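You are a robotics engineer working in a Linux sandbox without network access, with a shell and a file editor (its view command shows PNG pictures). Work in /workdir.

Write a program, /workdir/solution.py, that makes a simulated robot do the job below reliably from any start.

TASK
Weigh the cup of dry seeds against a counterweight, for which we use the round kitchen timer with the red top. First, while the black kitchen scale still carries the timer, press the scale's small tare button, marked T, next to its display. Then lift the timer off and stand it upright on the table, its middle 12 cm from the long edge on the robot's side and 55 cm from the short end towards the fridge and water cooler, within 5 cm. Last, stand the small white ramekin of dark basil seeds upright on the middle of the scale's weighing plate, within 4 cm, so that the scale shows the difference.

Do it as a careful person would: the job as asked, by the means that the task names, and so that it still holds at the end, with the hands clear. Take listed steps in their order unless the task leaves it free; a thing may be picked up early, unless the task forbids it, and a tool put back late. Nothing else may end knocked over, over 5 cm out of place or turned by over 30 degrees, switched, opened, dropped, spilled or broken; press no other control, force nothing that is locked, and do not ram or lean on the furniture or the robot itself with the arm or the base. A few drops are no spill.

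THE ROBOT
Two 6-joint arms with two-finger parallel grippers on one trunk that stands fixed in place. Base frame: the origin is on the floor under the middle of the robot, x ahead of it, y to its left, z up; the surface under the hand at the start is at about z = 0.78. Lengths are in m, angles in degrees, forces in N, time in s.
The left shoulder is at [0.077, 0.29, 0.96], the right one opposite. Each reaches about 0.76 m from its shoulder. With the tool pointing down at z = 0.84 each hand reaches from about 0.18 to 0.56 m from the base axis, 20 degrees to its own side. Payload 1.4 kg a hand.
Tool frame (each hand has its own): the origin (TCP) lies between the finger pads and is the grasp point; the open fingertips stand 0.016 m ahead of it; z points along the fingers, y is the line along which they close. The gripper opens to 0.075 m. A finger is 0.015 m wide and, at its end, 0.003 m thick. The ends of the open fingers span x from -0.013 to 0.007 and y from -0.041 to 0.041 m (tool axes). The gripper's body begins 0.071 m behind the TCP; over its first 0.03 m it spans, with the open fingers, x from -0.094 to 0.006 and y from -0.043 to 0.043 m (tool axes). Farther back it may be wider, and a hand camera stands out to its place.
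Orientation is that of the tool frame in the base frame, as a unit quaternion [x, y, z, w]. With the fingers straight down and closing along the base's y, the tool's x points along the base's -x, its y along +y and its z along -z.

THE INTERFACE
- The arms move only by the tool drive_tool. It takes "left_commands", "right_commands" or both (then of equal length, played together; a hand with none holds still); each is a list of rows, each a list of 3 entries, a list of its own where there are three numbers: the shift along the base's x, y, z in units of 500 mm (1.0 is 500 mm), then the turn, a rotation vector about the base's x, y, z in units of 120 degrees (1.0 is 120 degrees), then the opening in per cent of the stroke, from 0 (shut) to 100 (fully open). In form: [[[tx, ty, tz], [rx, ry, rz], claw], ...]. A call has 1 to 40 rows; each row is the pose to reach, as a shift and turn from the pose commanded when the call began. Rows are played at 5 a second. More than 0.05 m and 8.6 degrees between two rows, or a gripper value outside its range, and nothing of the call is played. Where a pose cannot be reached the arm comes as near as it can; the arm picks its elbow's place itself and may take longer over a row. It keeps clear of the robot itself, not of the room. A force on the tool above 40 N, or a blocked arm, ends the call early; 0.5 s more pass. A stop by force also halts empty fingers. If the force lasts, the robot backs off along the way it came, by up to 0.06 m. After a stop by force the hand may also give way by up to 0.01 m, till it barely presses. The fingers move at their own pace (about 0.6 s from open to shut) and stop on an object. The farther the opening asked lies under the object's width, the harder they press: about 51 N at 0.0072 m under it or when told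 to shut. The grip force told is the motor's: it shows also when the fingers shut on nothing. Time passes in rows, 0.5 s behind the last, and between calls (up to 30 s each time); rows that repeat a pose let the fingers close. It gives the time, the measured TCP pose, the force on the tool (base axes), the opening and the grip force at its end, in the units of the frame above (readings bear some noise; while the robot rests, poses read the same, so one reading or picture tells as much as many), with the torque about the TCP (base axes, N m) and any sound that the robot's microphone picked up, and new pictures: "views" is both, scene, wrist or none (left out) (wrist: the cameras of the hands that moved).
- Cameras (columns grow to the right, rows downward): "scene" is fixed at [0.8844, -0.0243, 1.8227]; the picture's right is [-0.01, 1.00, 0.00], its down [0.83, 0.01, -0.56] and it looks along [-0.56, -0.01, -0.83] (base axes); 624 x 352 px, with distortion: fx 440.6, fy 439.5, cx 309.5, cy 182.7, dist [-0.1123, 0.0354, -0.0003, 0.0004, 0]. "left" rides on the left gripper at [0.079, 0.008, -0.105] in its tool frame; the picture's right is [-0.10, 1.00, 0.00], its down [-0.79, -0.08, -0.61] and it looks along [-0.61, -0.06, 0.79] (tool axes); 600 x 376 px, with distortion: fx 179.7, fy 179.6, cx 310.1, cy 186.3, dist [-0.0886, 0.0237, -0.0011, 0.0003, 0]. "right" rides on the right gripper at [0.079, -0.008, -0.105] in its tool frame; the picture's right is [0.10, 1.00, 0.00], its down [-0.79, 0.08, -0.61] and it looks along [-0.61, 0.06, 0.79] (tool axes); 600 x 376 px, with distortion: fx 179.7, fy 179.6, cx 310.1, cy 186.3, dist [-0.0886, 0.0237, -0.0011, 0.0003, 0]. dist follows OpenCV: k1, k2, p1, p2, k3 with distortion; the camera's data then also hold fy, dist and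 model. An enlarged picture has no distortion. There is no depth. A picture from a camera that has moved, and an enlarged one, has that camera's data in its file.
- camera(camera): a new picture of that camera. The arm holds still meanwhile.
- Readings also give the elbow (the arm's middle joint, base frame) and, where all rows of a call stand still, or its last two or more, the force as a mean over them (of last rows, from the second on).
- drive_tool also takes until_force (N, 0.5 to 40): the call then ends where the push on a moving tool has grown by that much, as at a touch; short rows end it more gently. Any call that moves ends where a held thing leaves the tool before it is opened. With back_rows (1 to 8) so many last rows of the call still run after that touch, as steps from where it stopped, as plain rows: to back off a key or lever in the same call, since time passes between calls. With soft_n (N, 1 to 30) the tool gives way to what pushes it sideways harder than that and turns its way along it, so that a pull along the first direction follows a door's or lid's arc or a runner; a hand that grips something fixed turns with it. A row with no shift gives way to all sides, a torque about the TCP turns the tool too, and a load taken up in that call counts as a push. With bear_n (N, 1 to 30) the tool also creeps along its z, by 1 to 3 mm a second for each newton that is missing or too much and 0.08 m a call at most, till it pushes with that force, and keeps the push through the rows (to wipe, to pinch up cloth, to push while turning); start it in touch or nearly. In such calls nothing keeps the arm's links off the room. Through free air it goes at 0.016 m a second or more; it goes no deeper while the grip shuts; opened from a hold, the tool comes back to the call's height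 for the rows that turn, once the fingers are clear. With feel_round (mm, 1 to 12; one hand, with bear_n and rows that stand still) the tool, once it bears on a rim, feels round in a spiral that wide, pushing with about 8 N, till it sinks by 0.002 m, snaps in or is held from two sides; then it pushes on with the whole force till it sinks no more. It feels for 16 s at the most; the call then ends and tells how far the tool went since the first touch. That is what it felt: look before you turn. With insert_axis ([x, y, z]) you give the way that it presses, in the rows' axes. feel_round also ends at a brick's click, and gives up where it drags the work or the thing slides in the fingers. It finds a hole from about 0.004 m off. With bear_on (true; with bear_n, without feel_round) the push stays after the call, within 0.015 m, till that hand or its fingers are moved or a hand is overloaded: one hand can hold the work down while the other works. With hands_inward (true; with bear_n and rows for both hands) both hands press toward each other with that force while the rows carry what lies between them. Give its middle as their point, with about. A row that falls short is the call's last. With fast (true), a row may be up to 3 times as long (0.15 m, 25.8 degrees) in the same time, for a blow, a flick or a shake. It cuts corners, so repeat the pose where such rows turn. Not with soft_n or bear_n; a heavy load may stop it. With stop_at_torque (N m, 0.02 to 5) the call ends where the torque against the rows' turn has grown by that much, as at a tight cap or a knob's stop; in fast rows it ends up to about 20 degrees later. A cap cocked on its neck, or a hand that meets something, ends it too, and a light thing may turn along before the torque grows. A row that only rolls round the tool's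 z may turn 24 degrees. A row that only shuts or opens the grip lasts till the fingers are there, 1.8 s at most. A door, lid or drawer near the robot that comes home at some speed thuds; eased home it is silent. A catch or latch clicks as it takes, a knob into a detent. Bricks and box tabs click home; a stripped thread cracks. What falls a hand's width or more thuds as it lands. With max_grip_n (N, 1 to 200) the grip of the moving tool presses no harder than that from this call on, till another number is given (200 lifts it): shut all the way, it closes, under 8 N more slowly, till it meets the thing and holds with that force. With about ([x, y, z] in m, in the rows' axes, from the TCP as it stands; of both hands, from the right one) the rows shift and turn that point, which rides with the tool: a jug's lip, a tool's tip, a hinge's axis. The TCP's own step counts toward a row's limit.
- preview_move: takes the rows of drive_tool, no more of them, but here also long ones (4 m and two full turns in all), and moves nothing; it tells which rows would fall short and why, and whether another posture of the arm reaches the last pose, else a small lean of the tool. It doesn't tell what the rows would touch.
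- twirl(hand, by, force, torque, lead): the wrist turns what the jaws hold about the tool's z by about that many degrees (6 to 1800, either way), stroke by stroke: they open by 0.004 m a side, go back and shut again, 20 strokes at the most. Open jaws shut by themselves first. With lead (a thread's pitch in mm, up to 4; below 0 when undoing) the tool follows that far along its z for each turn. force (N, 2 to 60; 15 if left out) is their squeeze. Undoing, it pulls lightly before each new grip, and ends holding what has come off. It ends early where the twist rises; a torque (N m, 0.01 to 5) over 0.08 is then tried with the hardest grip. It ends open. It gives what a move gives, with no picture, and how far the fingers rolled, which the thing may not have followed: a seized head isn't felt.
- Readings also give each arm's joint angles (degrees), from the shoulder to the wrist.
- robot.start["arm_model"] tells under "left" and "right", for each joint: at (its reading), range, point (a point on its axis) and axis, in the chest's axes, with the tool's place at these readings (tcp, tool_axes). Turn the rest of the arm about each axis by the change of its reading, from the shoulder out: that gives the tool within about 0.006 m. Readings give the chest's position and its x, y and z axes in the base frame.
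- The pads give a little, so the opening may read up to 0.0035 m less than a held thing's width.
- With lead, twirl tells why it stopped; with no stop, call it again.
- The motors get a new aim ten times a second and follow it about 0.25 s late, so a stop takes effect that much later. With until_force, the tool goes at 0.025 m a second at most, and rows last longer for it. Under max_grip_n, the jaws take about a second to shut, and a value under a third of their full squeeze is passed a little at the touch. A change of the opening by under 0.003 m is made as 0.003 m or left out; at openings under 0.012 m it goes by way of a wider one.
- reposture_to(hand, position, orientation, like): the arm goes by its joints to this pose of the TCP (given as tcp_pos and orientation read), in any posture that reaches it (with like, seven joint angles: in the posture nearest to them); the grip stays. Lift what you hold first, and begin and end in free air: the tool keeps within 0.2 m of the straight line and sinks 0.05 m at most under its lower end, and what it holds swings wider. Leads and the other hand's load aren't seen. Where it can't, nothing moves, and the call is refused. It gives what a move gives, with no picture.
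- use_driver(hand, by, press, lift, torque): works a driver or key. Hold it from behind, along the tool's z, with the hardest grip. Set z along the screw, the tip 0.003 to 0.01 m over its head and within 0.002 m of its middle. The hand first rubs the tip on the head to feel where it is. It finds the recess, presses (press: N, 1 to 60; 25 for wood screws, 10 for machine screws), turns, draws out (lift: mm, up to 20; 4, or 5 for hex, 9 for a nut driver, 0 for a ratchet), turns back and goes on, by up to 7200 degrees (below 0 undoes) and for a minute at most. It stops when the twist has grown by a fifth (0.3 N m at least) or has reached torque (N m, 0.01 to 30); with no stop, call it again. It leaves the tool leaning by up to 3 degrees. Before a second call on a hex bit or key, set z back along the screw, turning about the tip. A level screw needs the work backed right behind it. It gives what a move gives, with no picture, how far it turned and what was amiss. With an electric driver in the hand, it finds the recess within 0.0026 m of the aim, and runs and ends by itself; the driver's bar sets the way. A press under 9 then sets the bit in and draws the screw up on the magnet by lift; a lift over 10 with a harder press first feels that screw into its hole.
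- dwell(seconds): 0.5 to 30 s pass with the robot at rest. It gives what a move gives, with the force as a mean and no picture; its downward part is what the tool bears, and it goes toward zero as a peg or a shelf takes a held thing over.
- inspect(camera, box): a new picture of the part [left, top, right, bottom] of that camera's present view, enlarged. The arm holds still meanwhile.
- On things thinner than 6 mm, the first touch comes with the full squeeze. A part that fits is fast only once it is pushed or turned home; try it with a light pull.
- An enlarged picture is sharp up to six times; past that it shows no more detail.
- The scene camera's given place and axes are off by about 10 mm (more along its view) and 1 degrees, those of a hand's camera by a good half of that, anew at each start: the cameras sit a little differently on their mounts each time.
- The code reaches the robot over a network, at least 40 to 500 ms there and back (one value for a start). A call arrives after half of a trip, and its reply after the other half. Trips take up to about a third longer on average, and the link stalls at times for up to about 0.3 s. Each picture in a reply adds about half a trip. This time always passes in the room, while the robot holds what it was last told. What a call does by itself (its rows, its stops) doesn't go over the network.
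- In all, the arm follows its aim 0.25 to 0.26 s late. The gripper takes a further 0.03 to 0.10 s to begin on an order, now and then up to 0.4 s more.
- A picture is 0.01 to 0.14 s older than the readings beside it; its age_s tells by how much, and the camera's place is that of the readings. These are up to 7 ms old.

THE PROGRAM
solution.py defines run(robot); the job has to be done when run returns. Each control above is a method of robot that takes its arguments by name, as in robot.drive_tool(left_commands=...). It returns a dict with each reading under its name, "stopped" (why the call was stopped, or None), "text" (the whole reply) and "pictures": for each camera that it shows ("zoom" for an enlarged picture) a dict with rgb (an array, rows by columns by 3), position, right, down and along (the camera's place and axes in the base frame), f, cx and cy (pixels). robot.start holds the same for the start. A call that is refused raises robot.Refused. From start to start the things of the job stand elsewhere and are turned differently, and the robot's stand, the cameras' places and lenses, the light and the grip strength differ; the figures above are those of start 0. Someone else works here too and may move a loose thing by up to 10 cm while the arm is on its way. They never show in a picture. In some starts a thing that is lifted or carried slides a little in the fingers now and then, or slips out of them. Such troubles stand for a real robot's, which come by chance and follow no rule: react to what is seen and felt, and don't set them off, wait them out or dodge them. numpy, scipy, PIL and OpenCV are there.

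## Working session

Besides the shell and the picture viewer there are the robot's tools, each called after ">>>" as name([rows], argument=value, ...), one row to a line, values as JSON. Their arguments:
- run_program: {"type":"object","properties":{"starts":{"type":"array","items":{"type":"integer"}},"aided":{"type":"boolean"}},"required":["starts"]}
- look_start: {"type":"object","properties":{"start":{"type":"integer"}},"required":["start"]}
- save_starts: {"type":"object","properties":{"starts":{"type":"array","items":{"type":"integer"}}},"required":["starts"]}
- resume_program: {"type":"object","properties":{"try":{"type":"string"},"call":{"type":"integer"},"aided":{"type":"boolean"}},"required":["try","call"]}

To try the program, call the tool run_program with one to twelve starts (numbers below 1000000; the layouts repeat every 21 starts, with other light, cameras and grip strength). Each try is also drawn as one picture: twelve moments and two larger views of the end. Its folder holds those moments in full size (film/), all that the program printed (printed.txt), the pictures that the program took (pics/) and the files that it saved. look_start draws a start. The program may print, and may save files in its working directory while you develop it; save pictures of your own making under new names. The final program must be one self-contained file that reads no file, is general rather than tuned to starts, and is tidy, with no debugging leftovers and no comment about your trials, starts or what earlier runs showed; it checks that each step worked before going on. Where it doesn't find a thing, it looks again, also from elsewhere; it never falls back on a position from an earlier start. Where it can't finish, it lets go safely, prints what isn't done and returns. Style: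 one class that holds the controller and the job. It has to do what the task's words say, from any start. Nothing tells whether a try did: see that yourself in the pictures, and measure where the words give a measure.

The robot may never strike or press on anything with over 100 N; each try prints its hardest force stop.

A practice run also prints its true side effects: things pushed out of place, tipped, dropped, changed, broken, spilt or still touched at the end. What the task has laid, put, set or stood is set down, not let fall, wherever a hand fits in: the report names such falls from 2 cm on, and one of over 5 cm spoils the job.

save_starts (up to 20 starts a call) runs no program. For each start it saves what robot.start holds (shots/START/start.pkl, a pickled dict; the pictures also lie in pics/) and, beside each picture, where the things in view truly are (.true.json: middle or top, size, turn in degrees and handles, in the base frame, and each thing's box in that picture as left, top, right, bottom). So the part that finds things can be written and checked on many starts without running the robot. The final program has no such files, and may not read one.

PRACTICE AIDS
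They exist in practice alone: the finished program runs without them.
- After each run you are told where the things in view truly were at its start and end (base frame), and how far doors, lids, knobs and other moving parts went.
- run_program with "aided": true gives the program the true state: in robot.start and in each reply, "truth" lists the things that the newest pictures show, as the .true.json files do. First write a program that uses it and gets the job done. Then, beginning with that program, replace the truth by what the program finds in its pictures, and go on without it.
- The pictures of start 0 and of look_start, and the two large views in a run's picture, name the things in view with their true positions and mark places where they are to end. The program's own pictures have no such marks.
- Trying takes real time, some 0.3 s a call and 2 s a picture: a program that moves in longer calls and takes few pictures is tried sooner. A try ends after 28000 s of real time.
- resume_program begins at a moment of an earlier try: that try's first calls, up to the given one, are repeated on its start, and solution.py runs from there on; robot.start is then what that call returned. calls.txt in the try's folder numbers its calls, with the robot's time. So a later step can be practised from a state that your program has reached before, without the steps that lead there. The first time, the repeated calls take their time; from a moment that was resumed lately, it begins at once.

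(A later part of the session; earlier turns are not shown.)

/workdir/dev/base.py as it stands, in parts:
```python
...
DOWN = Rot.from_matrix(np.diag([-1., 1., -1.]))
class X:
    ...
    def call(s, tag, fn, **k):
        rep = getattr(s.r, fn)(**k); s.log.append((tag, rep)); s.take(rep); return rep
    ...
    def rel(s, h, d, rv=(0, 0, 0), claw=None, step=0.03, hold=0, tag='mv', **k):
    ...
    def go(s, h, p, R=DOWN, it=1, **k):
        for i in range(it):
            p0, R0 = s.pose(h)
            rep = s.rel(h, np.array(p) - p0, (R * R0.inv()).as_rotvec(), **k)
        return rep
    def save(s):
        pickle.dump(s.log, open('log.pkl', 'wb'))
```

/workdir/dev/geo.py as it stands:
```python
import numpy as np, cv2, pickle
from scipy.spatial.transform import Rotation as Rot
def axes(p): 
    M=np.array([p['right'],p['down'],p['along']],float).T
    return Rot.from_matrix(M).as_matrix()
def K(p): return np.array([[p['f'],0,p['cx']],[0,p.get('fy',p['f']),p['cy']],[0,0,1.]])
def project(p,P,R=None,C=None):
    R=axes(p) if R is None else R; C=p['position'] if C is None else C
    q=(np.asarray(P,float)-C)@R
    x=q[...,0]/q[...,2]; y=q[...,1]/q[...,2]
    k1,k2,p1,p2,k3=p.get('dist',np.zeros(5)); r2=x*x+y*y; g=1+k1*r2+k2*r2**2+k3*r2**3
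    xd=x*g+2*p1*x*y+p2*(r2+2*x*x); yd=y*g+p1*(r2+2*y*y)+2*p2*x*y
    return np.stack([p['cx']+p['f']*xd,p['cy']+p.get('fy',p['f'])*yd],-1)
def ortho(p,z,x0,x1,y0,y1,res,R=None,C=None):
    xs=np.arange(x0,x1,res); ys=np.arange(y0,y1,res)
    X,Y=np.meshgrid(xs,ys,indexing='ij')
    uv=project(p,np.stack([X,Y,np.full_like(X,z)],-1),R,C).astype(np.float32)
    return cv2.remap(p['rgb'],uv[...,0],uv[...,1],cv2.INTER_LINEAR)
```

View /workdir/dev/a.png

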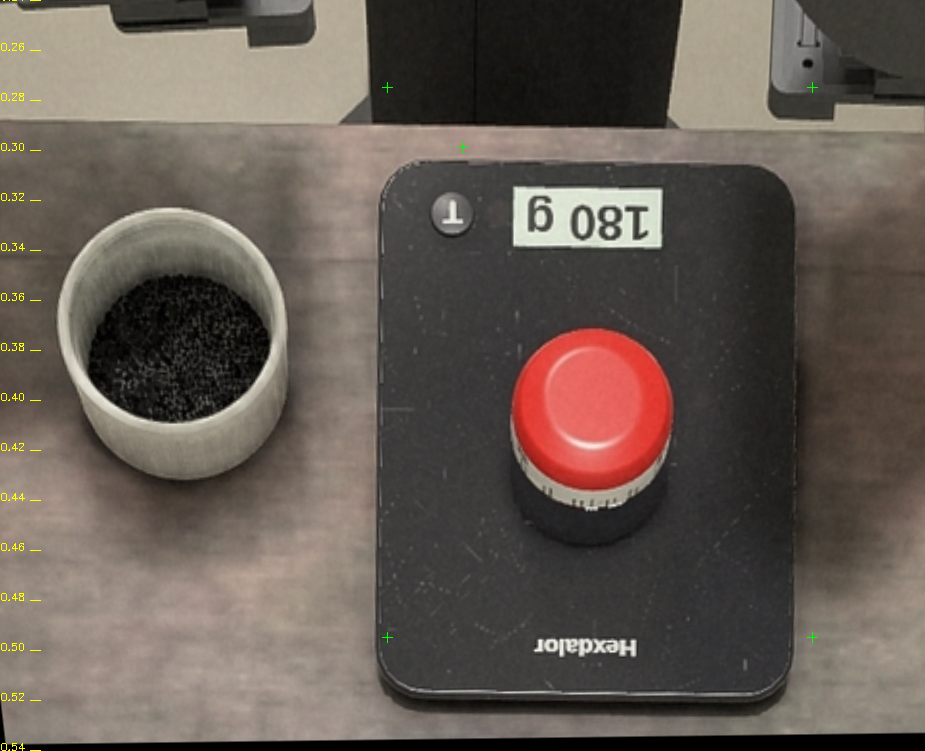

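```bash
cd /workdir/dev; cat > pnp0.py <<'E'
from geo import *
import json
from scipy.optimize import least_squares
# rough pose errors from the truth boxes of the start pictures
def corners(t):
    c=np.array(t['centre']); s=np.array(t['size'])/2; a=np.radians(t['yaw']); Rz=Rot.from_rotvec([0,0,a]).as_matrix()
    if t['name'] in('ramekin','kitchen timer'):
        an=np.linspace(0,6.283,60); r=s[0]
        return np.vstack([c+np.c_[r*np.cos(an),r*np.sin(an),np.full(60,z)] for z in(-s[2],s[2])])
    return None
def display_blob(p,c):
    return None
for s in range(20):
    st=pickle.load(open(f'../shots/{s}/start.pkl','rb'))
    out=[]
    for cam in('scene','left','right'):
        p=st['pictures'][cam]; T={t['name']:t for t in json.load(open(f'../shots/{s}/pics/000_{cam}.true.json'))['things']}
        obs=[]
        for n in('kitchen scale tare button','dial','ramekin'):
            if n in T and 'box' in T[n]:
                b=T[n]['box']; obs.append((np.array(T[n]['centre']),np.array([(b[0]+b[2])/2,(b[1]+b[3])/2])))
        if len(obs)<2: out.append('   --   '); continue
        def res(v):
            R=Rot.from_rotvec(v).as_matrix()@axes(p)
            return np.concatenate([project(p,P,R)-uv for P,uv in obs]+[v*3])
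        r=least_squares(res,np.zeros(3))
        out.append('%s %s rms %.1f'%(cam,np.degrees(r.x).round(1),np.sqrt(np.mean(r.fun[:-3]**2))))
    print(s,*out,sep=' | ')
E
python3 pnp0.py
```

```text
0 | scene [0.8 1.2 1.2] rms 0.3 | left [ 3.4 -0.2 -2. ] rms 1.2 | right [ 1.9 -0.9  0. ] rms 1.0
1 | scene [ 1.6  0.1 -0.4] rms 0.2 | left [1.  1.2 2.1] rms 3.4 | right [-0.7 -1.4  0.5] rms 2.5
2 | scene [0.4 0.  0.3] rms 0.1 | left [3.  2.1 1.7] rms 0.4 | right [1.4 1.9 1.5] rms 0.8
3 | scene [ 1.5 -0.9  1.4] rms 0.3 | left [ 2.8  1.7 -0.5] rms 1.6 | right [ 0.   0.3 -2.9] rms 0.8
4 | scene [0.5 0.1 0.6] rms 0.2 | left [1.6 2.2 2.7] rms 1.0 | right [-3.2 -0.1  0.4] rms 2.4
5 | scene [ 0.  -0.2  0.5] rms 0.2 | left [-0.6 -1.7  1.7] rms 1.1 | right [-0.6 -0.4  1.4] rms 2.5
6 | scene [-0.7  0.  -0.4] rms 0.3 | left [ 0.5 -0.4 -1.8] rms 4.4 | right [ 1.4 -2.3  0.4] rms 1.9
7 | scene [-0.6  0.8  0.6] rms 0.5 | left [ 2.2 -1.7 -0.6] rms 3.4 | right [-1.7  0.8 -0.8] rms 2.0
8 | scene [-0.6  0.3  1.2] rms 0.4 | left [2.2 1.4 5.8] rms 0.5 | right [-3.2 -0.8  6. ] rms 3.1
9 | scene [0.5 0.2 0.9] rms 0.4 | left [ 1.8 -1.8  3.4] rms 1.9 | right [ 1.2  1.  -5.5] rms 1.4
10 | scene [-0.3  0.9  0.3] rms 0.3 | left [ 0.3 -1.6 -0.2] rms 4.4 | right [ 0.7  0.7 -0.3] rms 4.2
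11 | scene [ 0.4 -1.2  1. ] rms 0.1 | left [-0.6  0.5 -0.3] rms 2.7 | right [ 2.5 -0.3 -1.2] rms 0.7
12 | scene [-0.1  0.7 -0.3] rms 0.5 | left [ 2.  -1.6 -3.5] rms 2.9 | right [ 1.9  0.3 -2.5] rms 1.5
13 | scene [-0.1  0.7  0.9] rms 0.4 | left [-0.1 -0.8  1.1] rms 1.5 | right [-3.2  0.3  3. ] rms 1.2
14 | scene [-0.2 -1.2  0.4] rms 0.7 | left [ 1.  -1.4 -2.3] rms 4.3 | right [ 0.3  1.7 -0.1] rms 0.5
15 | scene [ 0.1 -0.6 -0.1] rms 0.1 | left [ 1.8 -0.7 -4.2] rms 1.0 | right [ 3.6 -1.   0.2] rms 0.5
16 | scene [-0.6  0.7 -0.3] rms 0.4 | left [ 0.8 -0.8 -0.4] rms 3.3 | right [ 0.4  0.7 -1. ] rms 0.4
17 | scene [1.  1.1 0.4] rms 0.4 | left [ 4.6 -0.2 -0.4] rms 2.8 | right [ 2.   0.8 -3.8] rms 1.1
18 | scene [-0.8 -0.4 -0.3] rms 0.2 | left [0.4 0.3 0.6] rms 4.0 | right [ 0.7  0.9 -1.1] rms 0.4
19 | scene [-0.9 -0.4  0.5] rms 0.3 | left [-0.2 -3.   2.5] rms 4.6 | right [ 1.  -0.3 -0.4] rms 0.6
```

```bash
cd /workdir; cat >> dev/base.py <<'E'
def proj(pic, P):
    q = (np.array(P, float) - pic['position']) @ np.array([pic['right'], pic['down'], pic['along']]).T
    x = q[..., 0] / q[..., 2]; y = q[..., 1] / q[..., 2]
    k1, k2, p1, p2, k3 = pic.get('dist', np.zeros(5)); r2 = x * x + y * y; g = 1 + k1 * r2 + k2 * r2 ** 2
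    return np.stack([pic['cx'] + pic['f'] * x * g, pic['cy'] + pic['f'] * y * g], -1)
def radial(h, p, tilt):
    psi = np.arctan2(p[1] - (0.3 if h == 'left' else -0.3), p[0] - 0.06)
    return Rot.from_rotvec([0, 0, psi]) * Rot.from_rotvec([0, -np.radians(tilt), 0]) * DOWN
def zoom(x, cam, pic, c, r, tag):
    P = np.array(c) + r * np.array([[1, 0, 0], [-1, 0, 0], [0, 1, 0], [0, -1, 0], [0, 0, .5], [0, 0, -.5], [.7,.7,0], [.7,-.7,0], [-.7,.7,0], [-.7,-.7,0]])
    uv = proj(pic, P); H, W = pic['rgb'].shape[:2]
    lo = np.clip(uv.min(0), 0, [W - 20, H - 20]); hi = np.clip(uv.max(0), lo + 19, [W, H])
    return x.call(tag, 'inspect', camera=cam, box=[int(lo[0]), int(lo[1]), int(hi[0]), int(hi[1])])
E
cat dev/base.py > solution.py; cat >> solution.py <<'E'
def run(robot):
    x = X(robot)
    T = dict(x.T)
    sc = robot.start['pictures']['scene']
    b = np.array(T['kitchen scale tare button']['centre']); t = np.array(T['kitchen timer']['centre']); r = np.array(T['ramekin']['centre'])
    zoom(x, 'scene', sc, (t + r) / 2, 0.27, 'work')
    for h in ('left', 'right'):
        x.call('tips ' + h, 'inspect', camera=h, box=[230, 120, 390, 220])
    p = [0.34, 0.38, 1.08]
    x.go('left', p, Rot.from_rotvec([0, -np.radians(15), 0]) * DOWN, views='wrist', tag='Lsurvey')
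    x.call('tips left', 'inspect', camera='left', box=[230, 120, 390, 220])
    p = [0.34, -0.36, 1.0]
    x.go('right', p, DOWN, views='wrist', tag='Rsurvey')
    x.call('tips right', 'inspect', camera='right', box=[230, 120, 390, 220])
    zoom(x, 'scene', sc, np.array(p) + [0.02, 0, 0.05], 0.12, 'hand')
    x.rel('right', [0, 0, 0], claw=0, hold=3, views='wrist', tag='shut')
    x.call('tips right shut', 'inspect', camera='right', box=[230, 120, 390, 220])
    zoom(x, 'scene', sc, np.array(p) + [0.0, 0, 0.0], 0.05, 'hand')
    for z in (0.92, 0.86):
        rep = x.go('right', [b[0], b[1], z], radial('right', b, 25), views='wrist', tag='overb', it=2)
        zoom(x, 'right', rep['pictures']['right'], b + [0, 0.035, 0], 0.08, 'zb')
    x.go('right', [b[0], b[1], 0.93], radial('right', b, 25), claw=40)
    r = np.array(x.T['ramekin']['centre'])
    for z in (0.93, 0.875):
        R = radial('right', r, 25); g = r - R.as_matrix()[:, 1] * 0.042
        rep = x.go('right', [g[0], g[1], z], R, views='wrist', tag='overr', it=2)
        r = np.array(x.T['ramekin']['centre'])
        zoom(x, 'right', rep['pictures']['right'], r + [0, 0, 0.02], 0.075, 'zr')
    x.go('right', [g[0], g[1], 0.95], R)
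    x.go('right', [0.3, -0.36, 1.0], DOWN)
    for z in (0.95, 0.905):
        R = radial('left', t, 30); g = t + R.as_matrix()[:, 2] * [1, 1, 0] * -(z - 0.88)
        rep = x.go('left', [g[0], g[1], z], R, views='wrist', tag='overt', it=2)
        t = np.array(x.T['kitchen timer']['centre'])
        zoom(x, 'left', rep['pictures']['left'], t + [0, 0, 0.025], 0.06, 'zt')
    zoom(x, 'scene', sc, t + [0, 0, 0.08], 0.15, 'hand')
    x.save()
E
```

```text
(no output)
```

>>> run_program(starts=[5,12,4], aided=true)

```text
start 5: the program ran to its end; ended at 29 s after 33 calls; force stops 0; side effects: none; picture: runs/003_start5/film.png
truly, at the start (base frame, m): kitchen scale tare button middle [0.399, -0.085, 0.799], slid to -0.0 (shut 0.0, open 0.002); kitchen timer middle [0.503, -0.03, 0.815], turned -90.0 degrees; table front strip top [0.475, -0.05, 0.78], turned -90.0 degrees; ramekin middle [0.448, -0.268, 0.803], turned -14.0 degrees; kitchen scale pan top [0.503, -0.03, 0.798], turned -90.0 degrees; dial middle [0.503, -0.03, 0.846], turned to 0.0 degrees (shut 0.0, open 355.0); kitchen scale middle [0.485, -0.03, 0.789], turned -90.0 degrees
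truly, at the end (base frame, m): kitchen scale tare button middle [0.399, -0.085, 0.799], slid to -0.0 (shut 0.0, open 0.002); kitchen timer middle [0.503, -0.03, 0.815], turned -90.0 degrees; table front strip top [0.475, -0.05, 0.78], turned -90.0 degrees; ramekin middle [0.448, -0.268, 0.803], turned -14.0 degrees; kitchen scale pan top [0.503, -0.03, 0.798], turned -90.0 degrees; dial middle [0.503, -0.03, 0.846], turned to 0.0 degrees (shut 0.0, open 355.0); kitchen scale middle [0.485, -0.03, 0.789], turned -90.0 degrees; clear plastic tub middle [0.75, -0.05, 0.812], turned -88.0 degrees; coconut jelly middle [0.749, -0.05, 0.79]; artificial flower bunch middle [0.744, -0.243, 0.877], turned -90.0 degrees; woven flower basket middle [0.757, -0.235, 0.826], turned -90.0 degrees
truly, parts that move: kitchen scale tare button slides from 0 (shut) to 2 (open) mm: -0 at the start, -0 to -0 on the way, -0 at the end; dial turns from 0 (shut) to 355 (open) degrees: 0 at the start, 0 to 0 on the way, 0 at the end
Lsurvey left t 3.1 d [0.0774 0.3031 0.0902] p [0.34   0.3807 1.0795] rot [  0.6 -14.8   0.5] F [-4.3, -2.5, -5.8] w 0.075 0.0 None
Rsurvey right t 5.4 d [ 0.0421 -0.2125  0.0107] p [ 0.3399 -0.3595  1.0008] rot [-0.5 -0.2 -0.3] F [0.9, -0.3, 0.8] w 0.075 0.0 None
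shut right t 7.5 d [0. 0. 0.] p [ 0.34   -0.3595  1.0007] rot [-0.3 -0.2 -0.2] F [0.5, -0.3, 0.3] w 0.0 40.9 None
overb right t 10.3 d [ 0.059   0.2745 -0.0807] p [ 0.3949 -0.088   0.9198] rot [  7.3 -23.8  32. ] F [-5.8, -3.6, -0.8] w 0.0 40.7 None
overb right t 11.2 d [0.0041 0.003  0.0002] p [ 0.399  -0.0853  0.9202] rot [  7.  -24.3  32.1] F [-3.7, -3.0, -1.0] w 0.0 40.8 None
overb right t 12.5 d [ 0.      0.0003 -0.0602] p [ 0.4041 -0.0814  0.8646] rot [  7.3 -25.1  32. ] F [0.7, 0.1, 1.4] w 0.0 40.7 None
overb right t 13.3 d [-0.0051 -0.0036 -0.0046] p [ 0.4    -0.0851  0.8583] rot [  7.  -24.3  31.7] F [1.8, 0.9, 0.8] w 0.0 41.0 None
mv right t 14.7 d [-0.001   0.0001  0.0717] p [ 0.3956 -0.0876  0.9204] rot [  6.8 -23.2  31.8] F [-0.7, -0.4, -2.8] w 0.03 0.1 None
overr right t 16.8 d [ 0.0559 -0.2223  0.0096] p [ 0.4529 -0.3077  0.9377] rot [  0.8 -26.1   4.4] F [1.2, -0.3, 1.0] w 0.03 0.1 None
overr right t 17.6 d [-0.0014 -0.0022 -0.0077] p [ 0.4519 -0.3093  0.9303] rot [  1.2 -25.    4.7] F [-6.4, 0.1, -1.6] w 0.03 0.1 None
overr right t 18.8 d [-0.0004 -0.0006 -0.0553] p [ 0.452  -0.3107  0.8786] rot [  1.2 -25.1   4.7] F [-1.5, 0.0, 2.0] w 0.03 0.0 None
overr right t 19.6 d [-0.0005  0.0008 -0.0036] p [ 0.4509 -0.3117  0.8738] rot [  0.8 -25.    4.6] F [-1.2, 0.9, 1.5] w 0.03 0.0 None
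mv right t 20.9 d [0.0006 0.0018 0.0762] p [ 0.4496 -0.3099  0.9398] rot [  1.  -23.9   4.9] F [2.1, -1.0, -1.2] w 0.03 0.1 None
mv right t 22.7 d [-0.1496 -0.0501  0.0602] p [ 0.3021 -0.3587  1.0027] rot [ 0.6  0.2 -0.3] F [-0.4, 0.2, -3.5] w 0.03 0.1 None
overt left t 26.3 d [ 0.1344 -0.3894 -0.13  ] p [ 0.4716 -0.0076  0.9516] rot [-10.  -28.5 -36. ] F [-5.4, 5.1, -0.7] w 0.075 0.1 None
overt left t 27.1 d [ 0.0033 -0.0015 -0.0016] p [ 0.4766 -0.0095  0.9516] rot [ -9.7 -29.4 -35.7] F [-0.8, 1.0, 0.0] w 0.075 0.0 None
overt left t 28.2 d [ 0.0164 -0.013  -0.0466] p [ 0.4922 -0.0213  0.9058] rot [ -9.5 -28.8 -36. ] F [-1.8, 2.4, 0.8] w 0.075 0.0 None
overt left t 29.1 d [ 0.0008 -0.0012 -0.0008] p [ 0.4919 -0.0221  0.9045] rot [ -9.5 -28.8 -36.1] F [-6.1, 4.7, -2.2] w 0.075 0.1 None

start 12: the program ran to its end; ended at 29 s after 33 calls; force stops 0; side effects: none; picture: runs/003_start12/film.png
truly, at the start (base frame, m): kitchen scale tare button middle [0.349, -0.085, 0.799], slid to -0.0 (shut 0.0, open 0.002); kitchen timer middle [0.453, -0.03, 0.815], turned -90.0 degrees; table front strip top [0.425, -0.05, 0.78], turned -90.0 degrees; ramekin middle [0.472, -0.316, 0.803], turned 17.0 degrees; kitchen scale pan top [0.453, -0.03, 0.798], turned -90.0 degrees; dial middle [0.453, -0.03, 0.846], turned to 0.0 degrees (shut 0.0, open 355.0); kitchen scale middle [0.435, -0.03, 0.789], turned -90.0 degrees; artificial flower bunch middle [0.694, -0.243, 0.877], turned -90.0 degrees; woven flower basket middle [0.707, -0.235, 0.826], turned -90.0 degrees; clear plastic tub middle [0.7, -0.05, 0.812], turned -88.0 degrees; coconut jelly middle [0.699, -0.05, 0.79]
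truly, at the end (base frame, m): kitchen scale tare button middle [0.349, -0.085, 0.799], slid to -0.0 (shut 0.0, open 0.002); kitchen timer middle [0.453, -0.03, 0.815], turned -90.0 degrees; table front strip top [0.425, -0.05, 0.78], turned -90.0 degrees; ramekin middle [0.472, -0.316, 0.803], turned 17.0 degrees; kitchen scale pan top [0.453, -0.03, 0.798], turned -90.0 degrees; dial middle [0.453, -0.03, 0.846], turned to 0.0 degrees (shut 0.0, open 355.0); kitchen scale middle [0.435, -0.03, 0.789], turned -90.0 degrees; clear plastic tub middle [0.7, -0.05, 0.812], turned -88.0 degrees; coconut jelly middle [0.699, -0.05, 0.79]; artificial flower bunch middle [0.694, -0.243, 0.877], turned -90.0 degrees; woven flower basket middle [0.707, -0.235, 0.826], turned -90.0 degrees
truly, parts that move: kitchen scale tare button slides from 0 (shut) to 2 (open) mm: -0 at the start, -0 to -0 on the way, -0 at the end; dial turns from 0 (shut) to 355 (open) degrees: 0 at the start, 0 to 0 on the way, 0 at the end
Lsurvey left t 3.0 d [0.0783 0.3052 0.0896] p [0.3395 0.3792 1.0798] rot [  0.1 -14.9   0.3] F [-0.6, -0.9, -0.7] w 0.075 0.1 None
Rsurvey right t 5.0 d [ 0.0059 -0.151   0.0104] p [ 0.3393 -0.36    1.0023] rot [ 0.  -0.3 -0.3] F [-3.1, 2.0, -2.7] w 0.075 0.1 None
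shut right t 7.0 d [0. 0. 0.] p [ 0.3395 -0.3601  1.0025] rot [ 0.  -0.2  0. ] F [-2.1, -0.5, -2.3] w 0.0 44.9 None
overb right t 9.8 d [ 0.0095  0.2751 -0.0825] p [ 0.3506 -0.0838  0.9225] rot [  8.2 -24.2  36.2] F [-1.2, -1.6, 2.3] w 0.0 44.4 None
overb right t 10.6 d [-0.0016 -0.0012 -0.0025] p [ 0.3492 -0.0848  0.919 ] rot [  8.3 -24.1  36.3] F [1.0, 1.3, 1.4] w 0.0 44.7 None
overb right t 11.7 d [-0.0002 -0.0002 -0.059 ] p [ 0.3485 -0.0849  0.8623] rot [  8.  -24.6  36.1] F [-0.2, -1.4, 2.8] w 0.0 44.7 None
overb right t 12.5 d [ 0.0005 -0.0001 -0.0023] p [ 0.3477 -0.0859  0.8583] rot [  7.6 -24.   35.8] F [-0.5, -1.2, 0.8] w 0.0 44.1 None
mv right t 13.8 d [0.0013 0.0009 0.0717] p [ 0.3482 -0.0868  0.9194] rot [  7.4 -22.8  35.9] F [-0.2, -0.9, -3.2] w 0.03 0.1 None
overr right t 16.4 d [ 0.1222 -0.2712  0.0106] p [ 0.4696 -0.3563  0.9386] rot [ -0.8 -26.2  -1.8] F [-5.3, 0.9, -0.9] w 0.03 0.0 None
overr right t 17.2 d [ 0.0008 -0.0017 -0.0086] p [ 0.4707 -0.3571  0.9296] rot [ -0.7 -25.   -2.2] F [-2.2, 0.0, 0.8] w 0.03 0.1 None
overr right t 18.3 d [-0.0003 -0.0009 -0.0546] p [ 0.472  -0.3587  0.8798] rot [ -0.5 -25.4  -2.3] F [-1.0, 0.1, 1.8] w 0.03 0.1 None
overr right t 19.1 d [-0.0016  0.0007 -0.0048] p [ 0.4708 -0.3583  0.8733] rot [ -0.5 -24.8  -2.3] F [-2.4, 0.7, 1.0] w 0.03 0.0 None
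mv right t 20.4 d [-0.0004  0.0003  0.0767] p [ 0.4685 -0.3579  0.9375] rot [ -0.1 -23.5  -2.4] F [-1.6, 0.7, -2.8] w 0.03 0.0 None
mv right t 22.2 d [-0.1685 -0.0021  0.0625] p [ 0.305  -0.3592  1.0064] rot [ 0.5 -1.1  0.2] F [0.7, -0.9, 0.4] w 0.03 0.0 None
overt left t 25.5 d [ 0.0863 -0.387  -0.1302] p [ 0.4221 -0.0028  0.9487] rot [-10.8 -28.5 -39.1] F [-4.2, 5.3, -1.6] w 0.075 0.1 None
overt left t 26.4 d [ 0.0041 -0.0047  0.0013] p [ 0.4293 -0.0099  0.9522] rot [-10.8 -29.3 -39.2] F [-4.0, 5.2, -1.0] w 0.075 0.1 None
overt left t 27.5 d [ 0.0141 -0.0121 -0.0472] p [ 0.4429 -0.0202  0.9062] rot [-10.  -28.  -39.1] F [-4.0, 3.3, 0.5] w 0.075 0.1 None
overt left t 28.3 d [ 0.0005 -0.0018 -0.0012] p [ 0.4463 -0.0236  0.9058] rot [-10.5 -29.2 -39.2] F [2.1, -2.1, 2.0] w 0.075 0.1 None

start 4: the program ran to its end; ended at 45 s after 33 calls; force stops 0; side effects: none; picture: runs/003_start4/film.png
truly, at the start (base frame, m): kitchen scale tare button middle [0.399, -0.035, 0.799], slid to -0.0 (shut 0.0, open 0.002); kitchen timer middle [0.503, 0.02, 0.815], turned -90.0 degrees; table front strip top [0.475, 0.0, 0.78], turned -90.0 degrees; ramekin middle [0.41, -0.161, 0.803], turned -121.0 degrees; kitchen scale pan top [0.503, 0.02, 0.798], turned -90.0 degrees; dial middle [0.503, 0.02, 0.846], turned to 0.0 degrees (shut 0.0, open 355.0); kitchen scale middle [0.485, 0.02, 0.789], turned -90.0 degrees
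truly, at the end (base frame, m): kitchen scale tare button middle [0.399, -0.035, 0.799], slid to -0.0 (shut 0.0, open 0.002); kitchen timer middle [0.503, 0.02, 0.815], turned -90.0 degrees; table front strip top [0.475, 0.0, 0.78], turned -90.0 degrees; ramekin middle [0.41, -0.161, 0.803], turned -121.0 degrees; kitchen scale pan top [0.503, 0.02, 0.798], turned -90.0 degrees; dial middle [0.503, 0.02, 0.846], turned to 0.0 degrees (shut 0.0, open 355.0); kitchen scale middle [0.485, 0.02, 0.789], turned -90.0 degrees; clear plastic tub middle [0.75, 0.0, 0.812], turned -88.0 degrees; coconut jelly middle [0.749, 0.0, 0.79]; artificial flower bunch middle [0.744, -0.192, 0.877], turned -90.0 degrees; woven flower basket middle [0.757, -0.185, 0.826], turned -90.0 degrees
truly, parts that move: kitchen scale tare button slides from 0 (shut) to 2 (open) mm: -0 at the start, -0 to -0 on the way, -0 at the end; dial turns from 0 (shut) to 355 (open) degrees: 0 at the start, 0 to 0 on the way, 0 at the end
Lsurvey left t 4.2 d [0.0405 0.2314 0.0896] p [0.3385 0.3793 1.08  ] rot [  0.5 -15.2   0.3] F [-3.9, -1.8, -3.9] w 0.0749 0.0 None
Rsurvey right t 7.9 d [ 0.0898 -0.2539 -0.0251] p [ 0.337  -0.3605  1.0012] rot [-0.2  0.3 -0.2] F [-5.5, 1.6, -3.7] w 0.0749 0.1 None
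shut right t 11.5 d [0. 0. 0.] p [ 0.3384 -0.3603  1.0017] rot [-0.2  0.1 -0.2] F [-3.7, 0.8, -1.9] w 0.0 45.8 None
overb right t 16.3 d [ 0.0606  0.3253 -0.0817] p [ 0.396  -0.0374  0.9208] rot [  8.8 -23.7  37.3] F [0.5, 0.0, 0.6] w 0.0 45.9 None
overb right t 17.6 d [ 0.003   0.0024 -0.0008] p [ 0.3998 -0.0352  0.9189] rot [  8.2 -24.1  37.5] F [-5.4, -4.7, -1.7] w 0.0 46.2 None
overb right t 19.6 d [-0.0008  0.0002 -0.0589] p [ 0.4042 -0.0303  0.8646] rot [  8.6 -25.1  37.4] F [-0.1, 0.8, 2.3] w 0.0 46.2 None
overb right t 20.9 d [-0.0052 -0.0047 -0.0046] p [ 0.399  -0.0358  0.8578] rot [  8.  -23.9  37.4] F [0.8, 1.5, 1.5] w 0.0 45.6 None
mv right t 23.2 d [0.     0.0008 0.0722] p [ 0.3976 -0.0391  0.9196] rot [  7.6 -22.9  37.4] F [-2.0, -0.7, -3.2] w 0.03 0.0 None
overr right t 25.3 d [ 0.0279 -0.1609  0.0104] p [ 0.4273 -0.1964  0.934 ] rot [  4.6 -25.1  21.6] F [4.5, 1.8, 1.1] w 0.03 0.0 None
overr right t 26.7 d [-0.0018 -0.0036 -0.004 ] p [ 0.4239 -0.1994  0.9301] rot [  4.8 -24.6  21.1] F [4.6, 1.6, 0.9] w 0.03 0.0 None
overr right t 28.9 d [ 0.0016 -0.0006 -0.0551] p [ 0.4272 -0.1997  0.8834] rot [  4.9 -25.8  21.2] F [0.0, 0.8, 2.2] w 0.03 0.2 None
overr right t 30.2 d [-0.0017 -0.0003 -0.0084] p [ 0.425  -0.1999  0.8739] rot [  4.8 -24.5  21.4] F [1.9, 1.2, 2.1] w 0.03 0.0 None
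mv right t 32.6 d [ 0.0005 -0.0001  0.0761] p [ 0.4236 -0.201   0.939 ] rot [  4.6 -23.5  21.5] F [-2.9, -0.2, -2.3] w 0.03 0.1 None
mv right t 35.1 d [-0.1236 -0.159   0.061 ] p [ 0.3004 -0.359   1.0041] rot [ 0.5 -0.3 -0.2] F [1.5, 1.1, -0.8] w 0.03 0.0 None
overt left t 38.6 d [ 0.1344 -0.341  -0.1308] p [0.4735 0.0411 0.9512] rot [ -9.2 -28.6 -31.5] F [-9.6, 5.4, -4.0] w 0.0749 0.0 None
overt left t 40.0 d [-0.0001 -0.0024 -0.0012] p [0.4743 0.0374 0.9512] rot [ -8.3 -29.4 -31.7] F [4.0, -1.3, 1.0] w 0.0749 0.1 None
overt left t 42.1 d [ 0.0181 -0.0107 -0.0462] p [0.4924 0.0262 0.9093] rot [ -8.3 -29.8 -31.7] F [-1.0, 1.1, 1.3] w 0.0749 0.0 None
overt left t 43.4 d [ 0.      0.0005 -0.0043] p [0.4915 0.0269 0.9019] rot [ -8.1 -28.9 -31.7] F [-7.9, 5.2, -2.5] w 0.0749 0.1 None
```

```bash
cd /workdir/dev; cat > sheet.py <<'E'
import sys,pickle,cv2,numpy as np
def sheet(ims,out,cols=2):
    t=[]
    for n,im in ims:
        o=np.zeros((376,624,3),np.uint8); im=im[:376,:624]; o[:im.shape[0],:im.shape[1]]=im[:,:,::-1]; cv2.putText(o,str(n),(5,20),0,0.6,(0,255,255),1); t.append(o)
    while len(t)%cols: t.append(np.zeros_like(t[0]))
    cv2.imwrite(out,np.vstack([np.hstack(t[i:i+cols]) for i in range(0,len(t),cols)]))
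if __name__=='__main__':
    L=pickle.load(open(f'../runs/{sys.argv[1]}/log.pkl','rb'))
    if len(sys.argv)==2:
        for i,(tag,r) in enumerate(L): print(i,tag,list(r.get('pictures',{})))
    else:
        sheet([(f'{i} {L[i][0]}',p['rgb']) for i in map(int,sys.argv[2:]) for p in L[i][1]['pictures'].values()],'a.png')
E
python3 sheet.py 003_start5 | tr '\n' ';'; python3 sheet.py 003_start5 8 11 4 5 17 24 32 33
```

```text
0 start ['scene', 'right', 'left'];1 work ['zoom'];2 tips left ['zoom'];3 tips right ['zoom'];4 Lsurvey ['left'];5 tips left ['zoom'];6 Rsurvey ['right'];7 tips right ['zoom'];8 hand ['zoom'];9 shut ['right'];10 tips right shut ['zoom'];11 hand ['zoom'];12 overb ['right'];13 overb ['right'];14 zb ['zoom'];15 overb ['right'];16 overb ['right'];17 zb ['zoom'];18 mv [];19 overr ['right'];20 overr ['right'];21 zr ['zoom'];22 overr ['right'];23 overr ['right'];24 zr ['zoom'];25 mv [];26 mv [];27 overt ['left'];28 overt ['left'];29 zt ['zoom'];30 overt ['left'];31 overt ['left'];32 zt ['zoom'];33 hand ['zoom'];
```

View /workdir/dev/a.png

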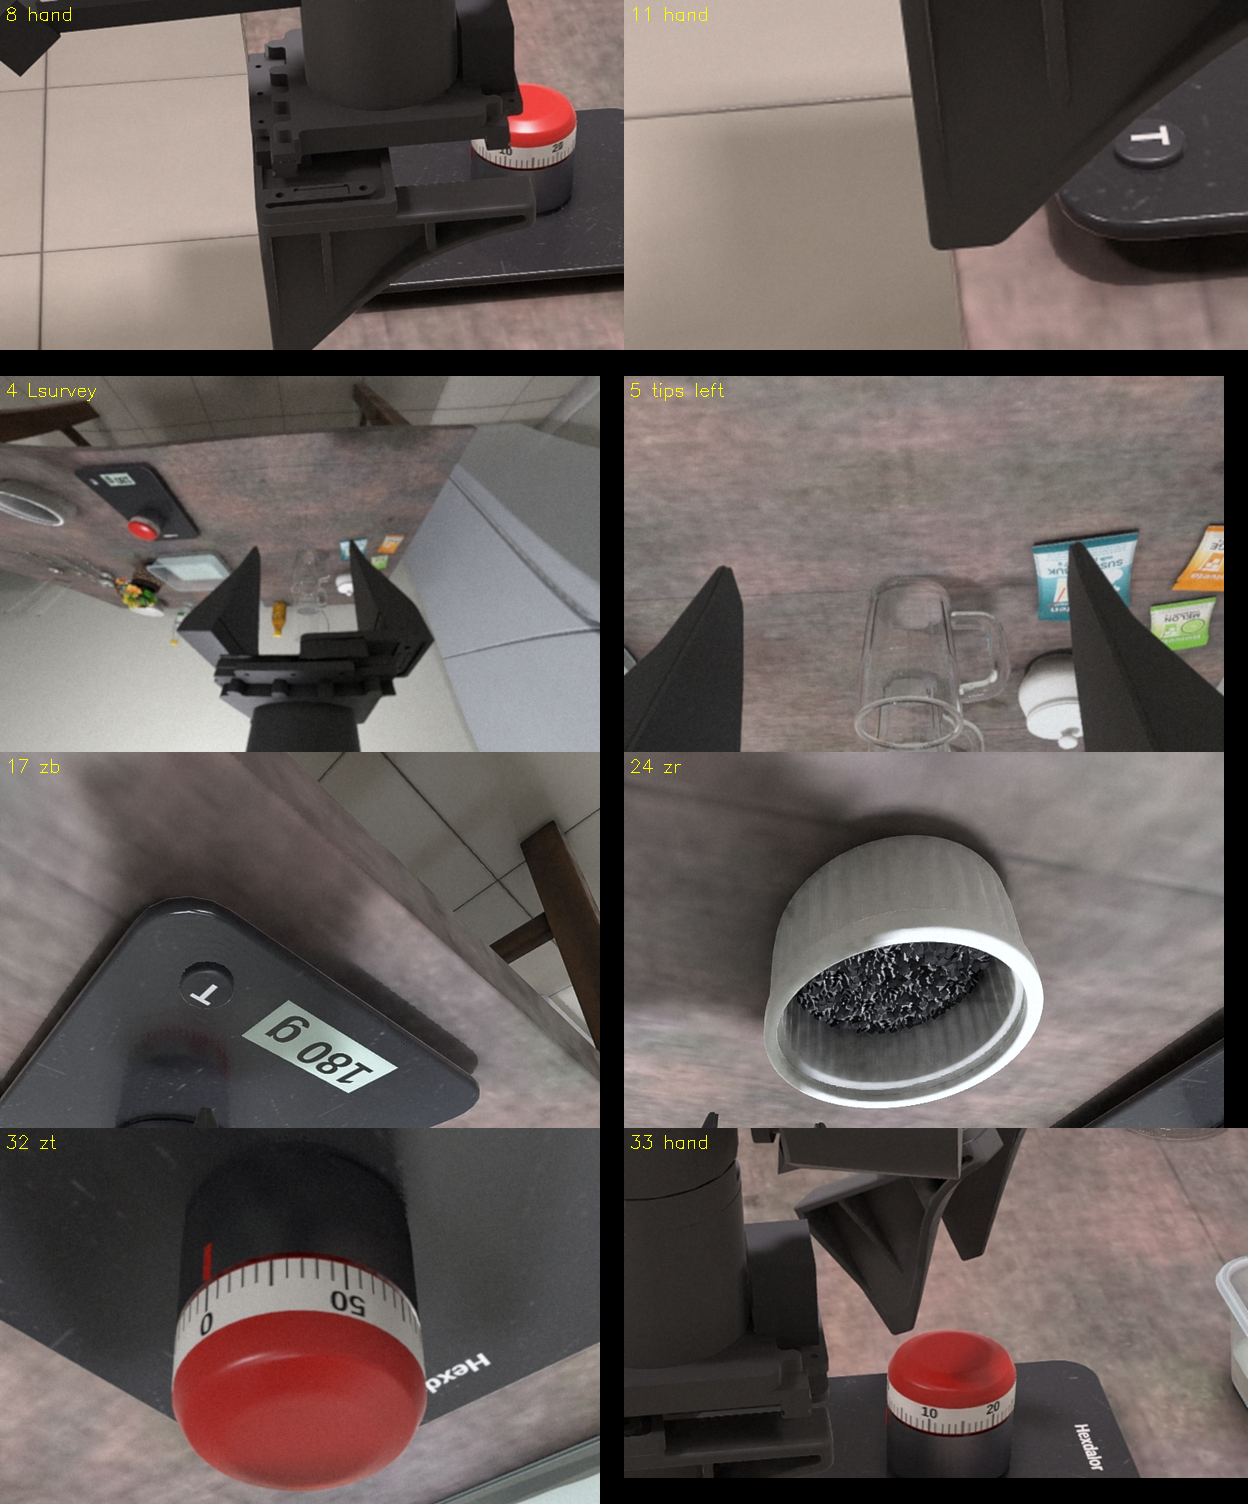

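```bash
cd /workdir/dev; cat > cal1.py <<'E'
from geo import *
from sheet import sheet
ims=[]
for run in ('003_start5','003_start12','003_start4'):
    L=pickle.load(open(f'../runs/{run}/log.pkl','rb'))
    for i in ((1,14,21,29) if run!='003_start5' else (1,21)):
        ims.append((f'{run} {i}',L[i][1]['pictures']['zoom']['rgb']))
sheet(ims,'a.png')
E
python3 cal1.py
```

```text
(no output)
```

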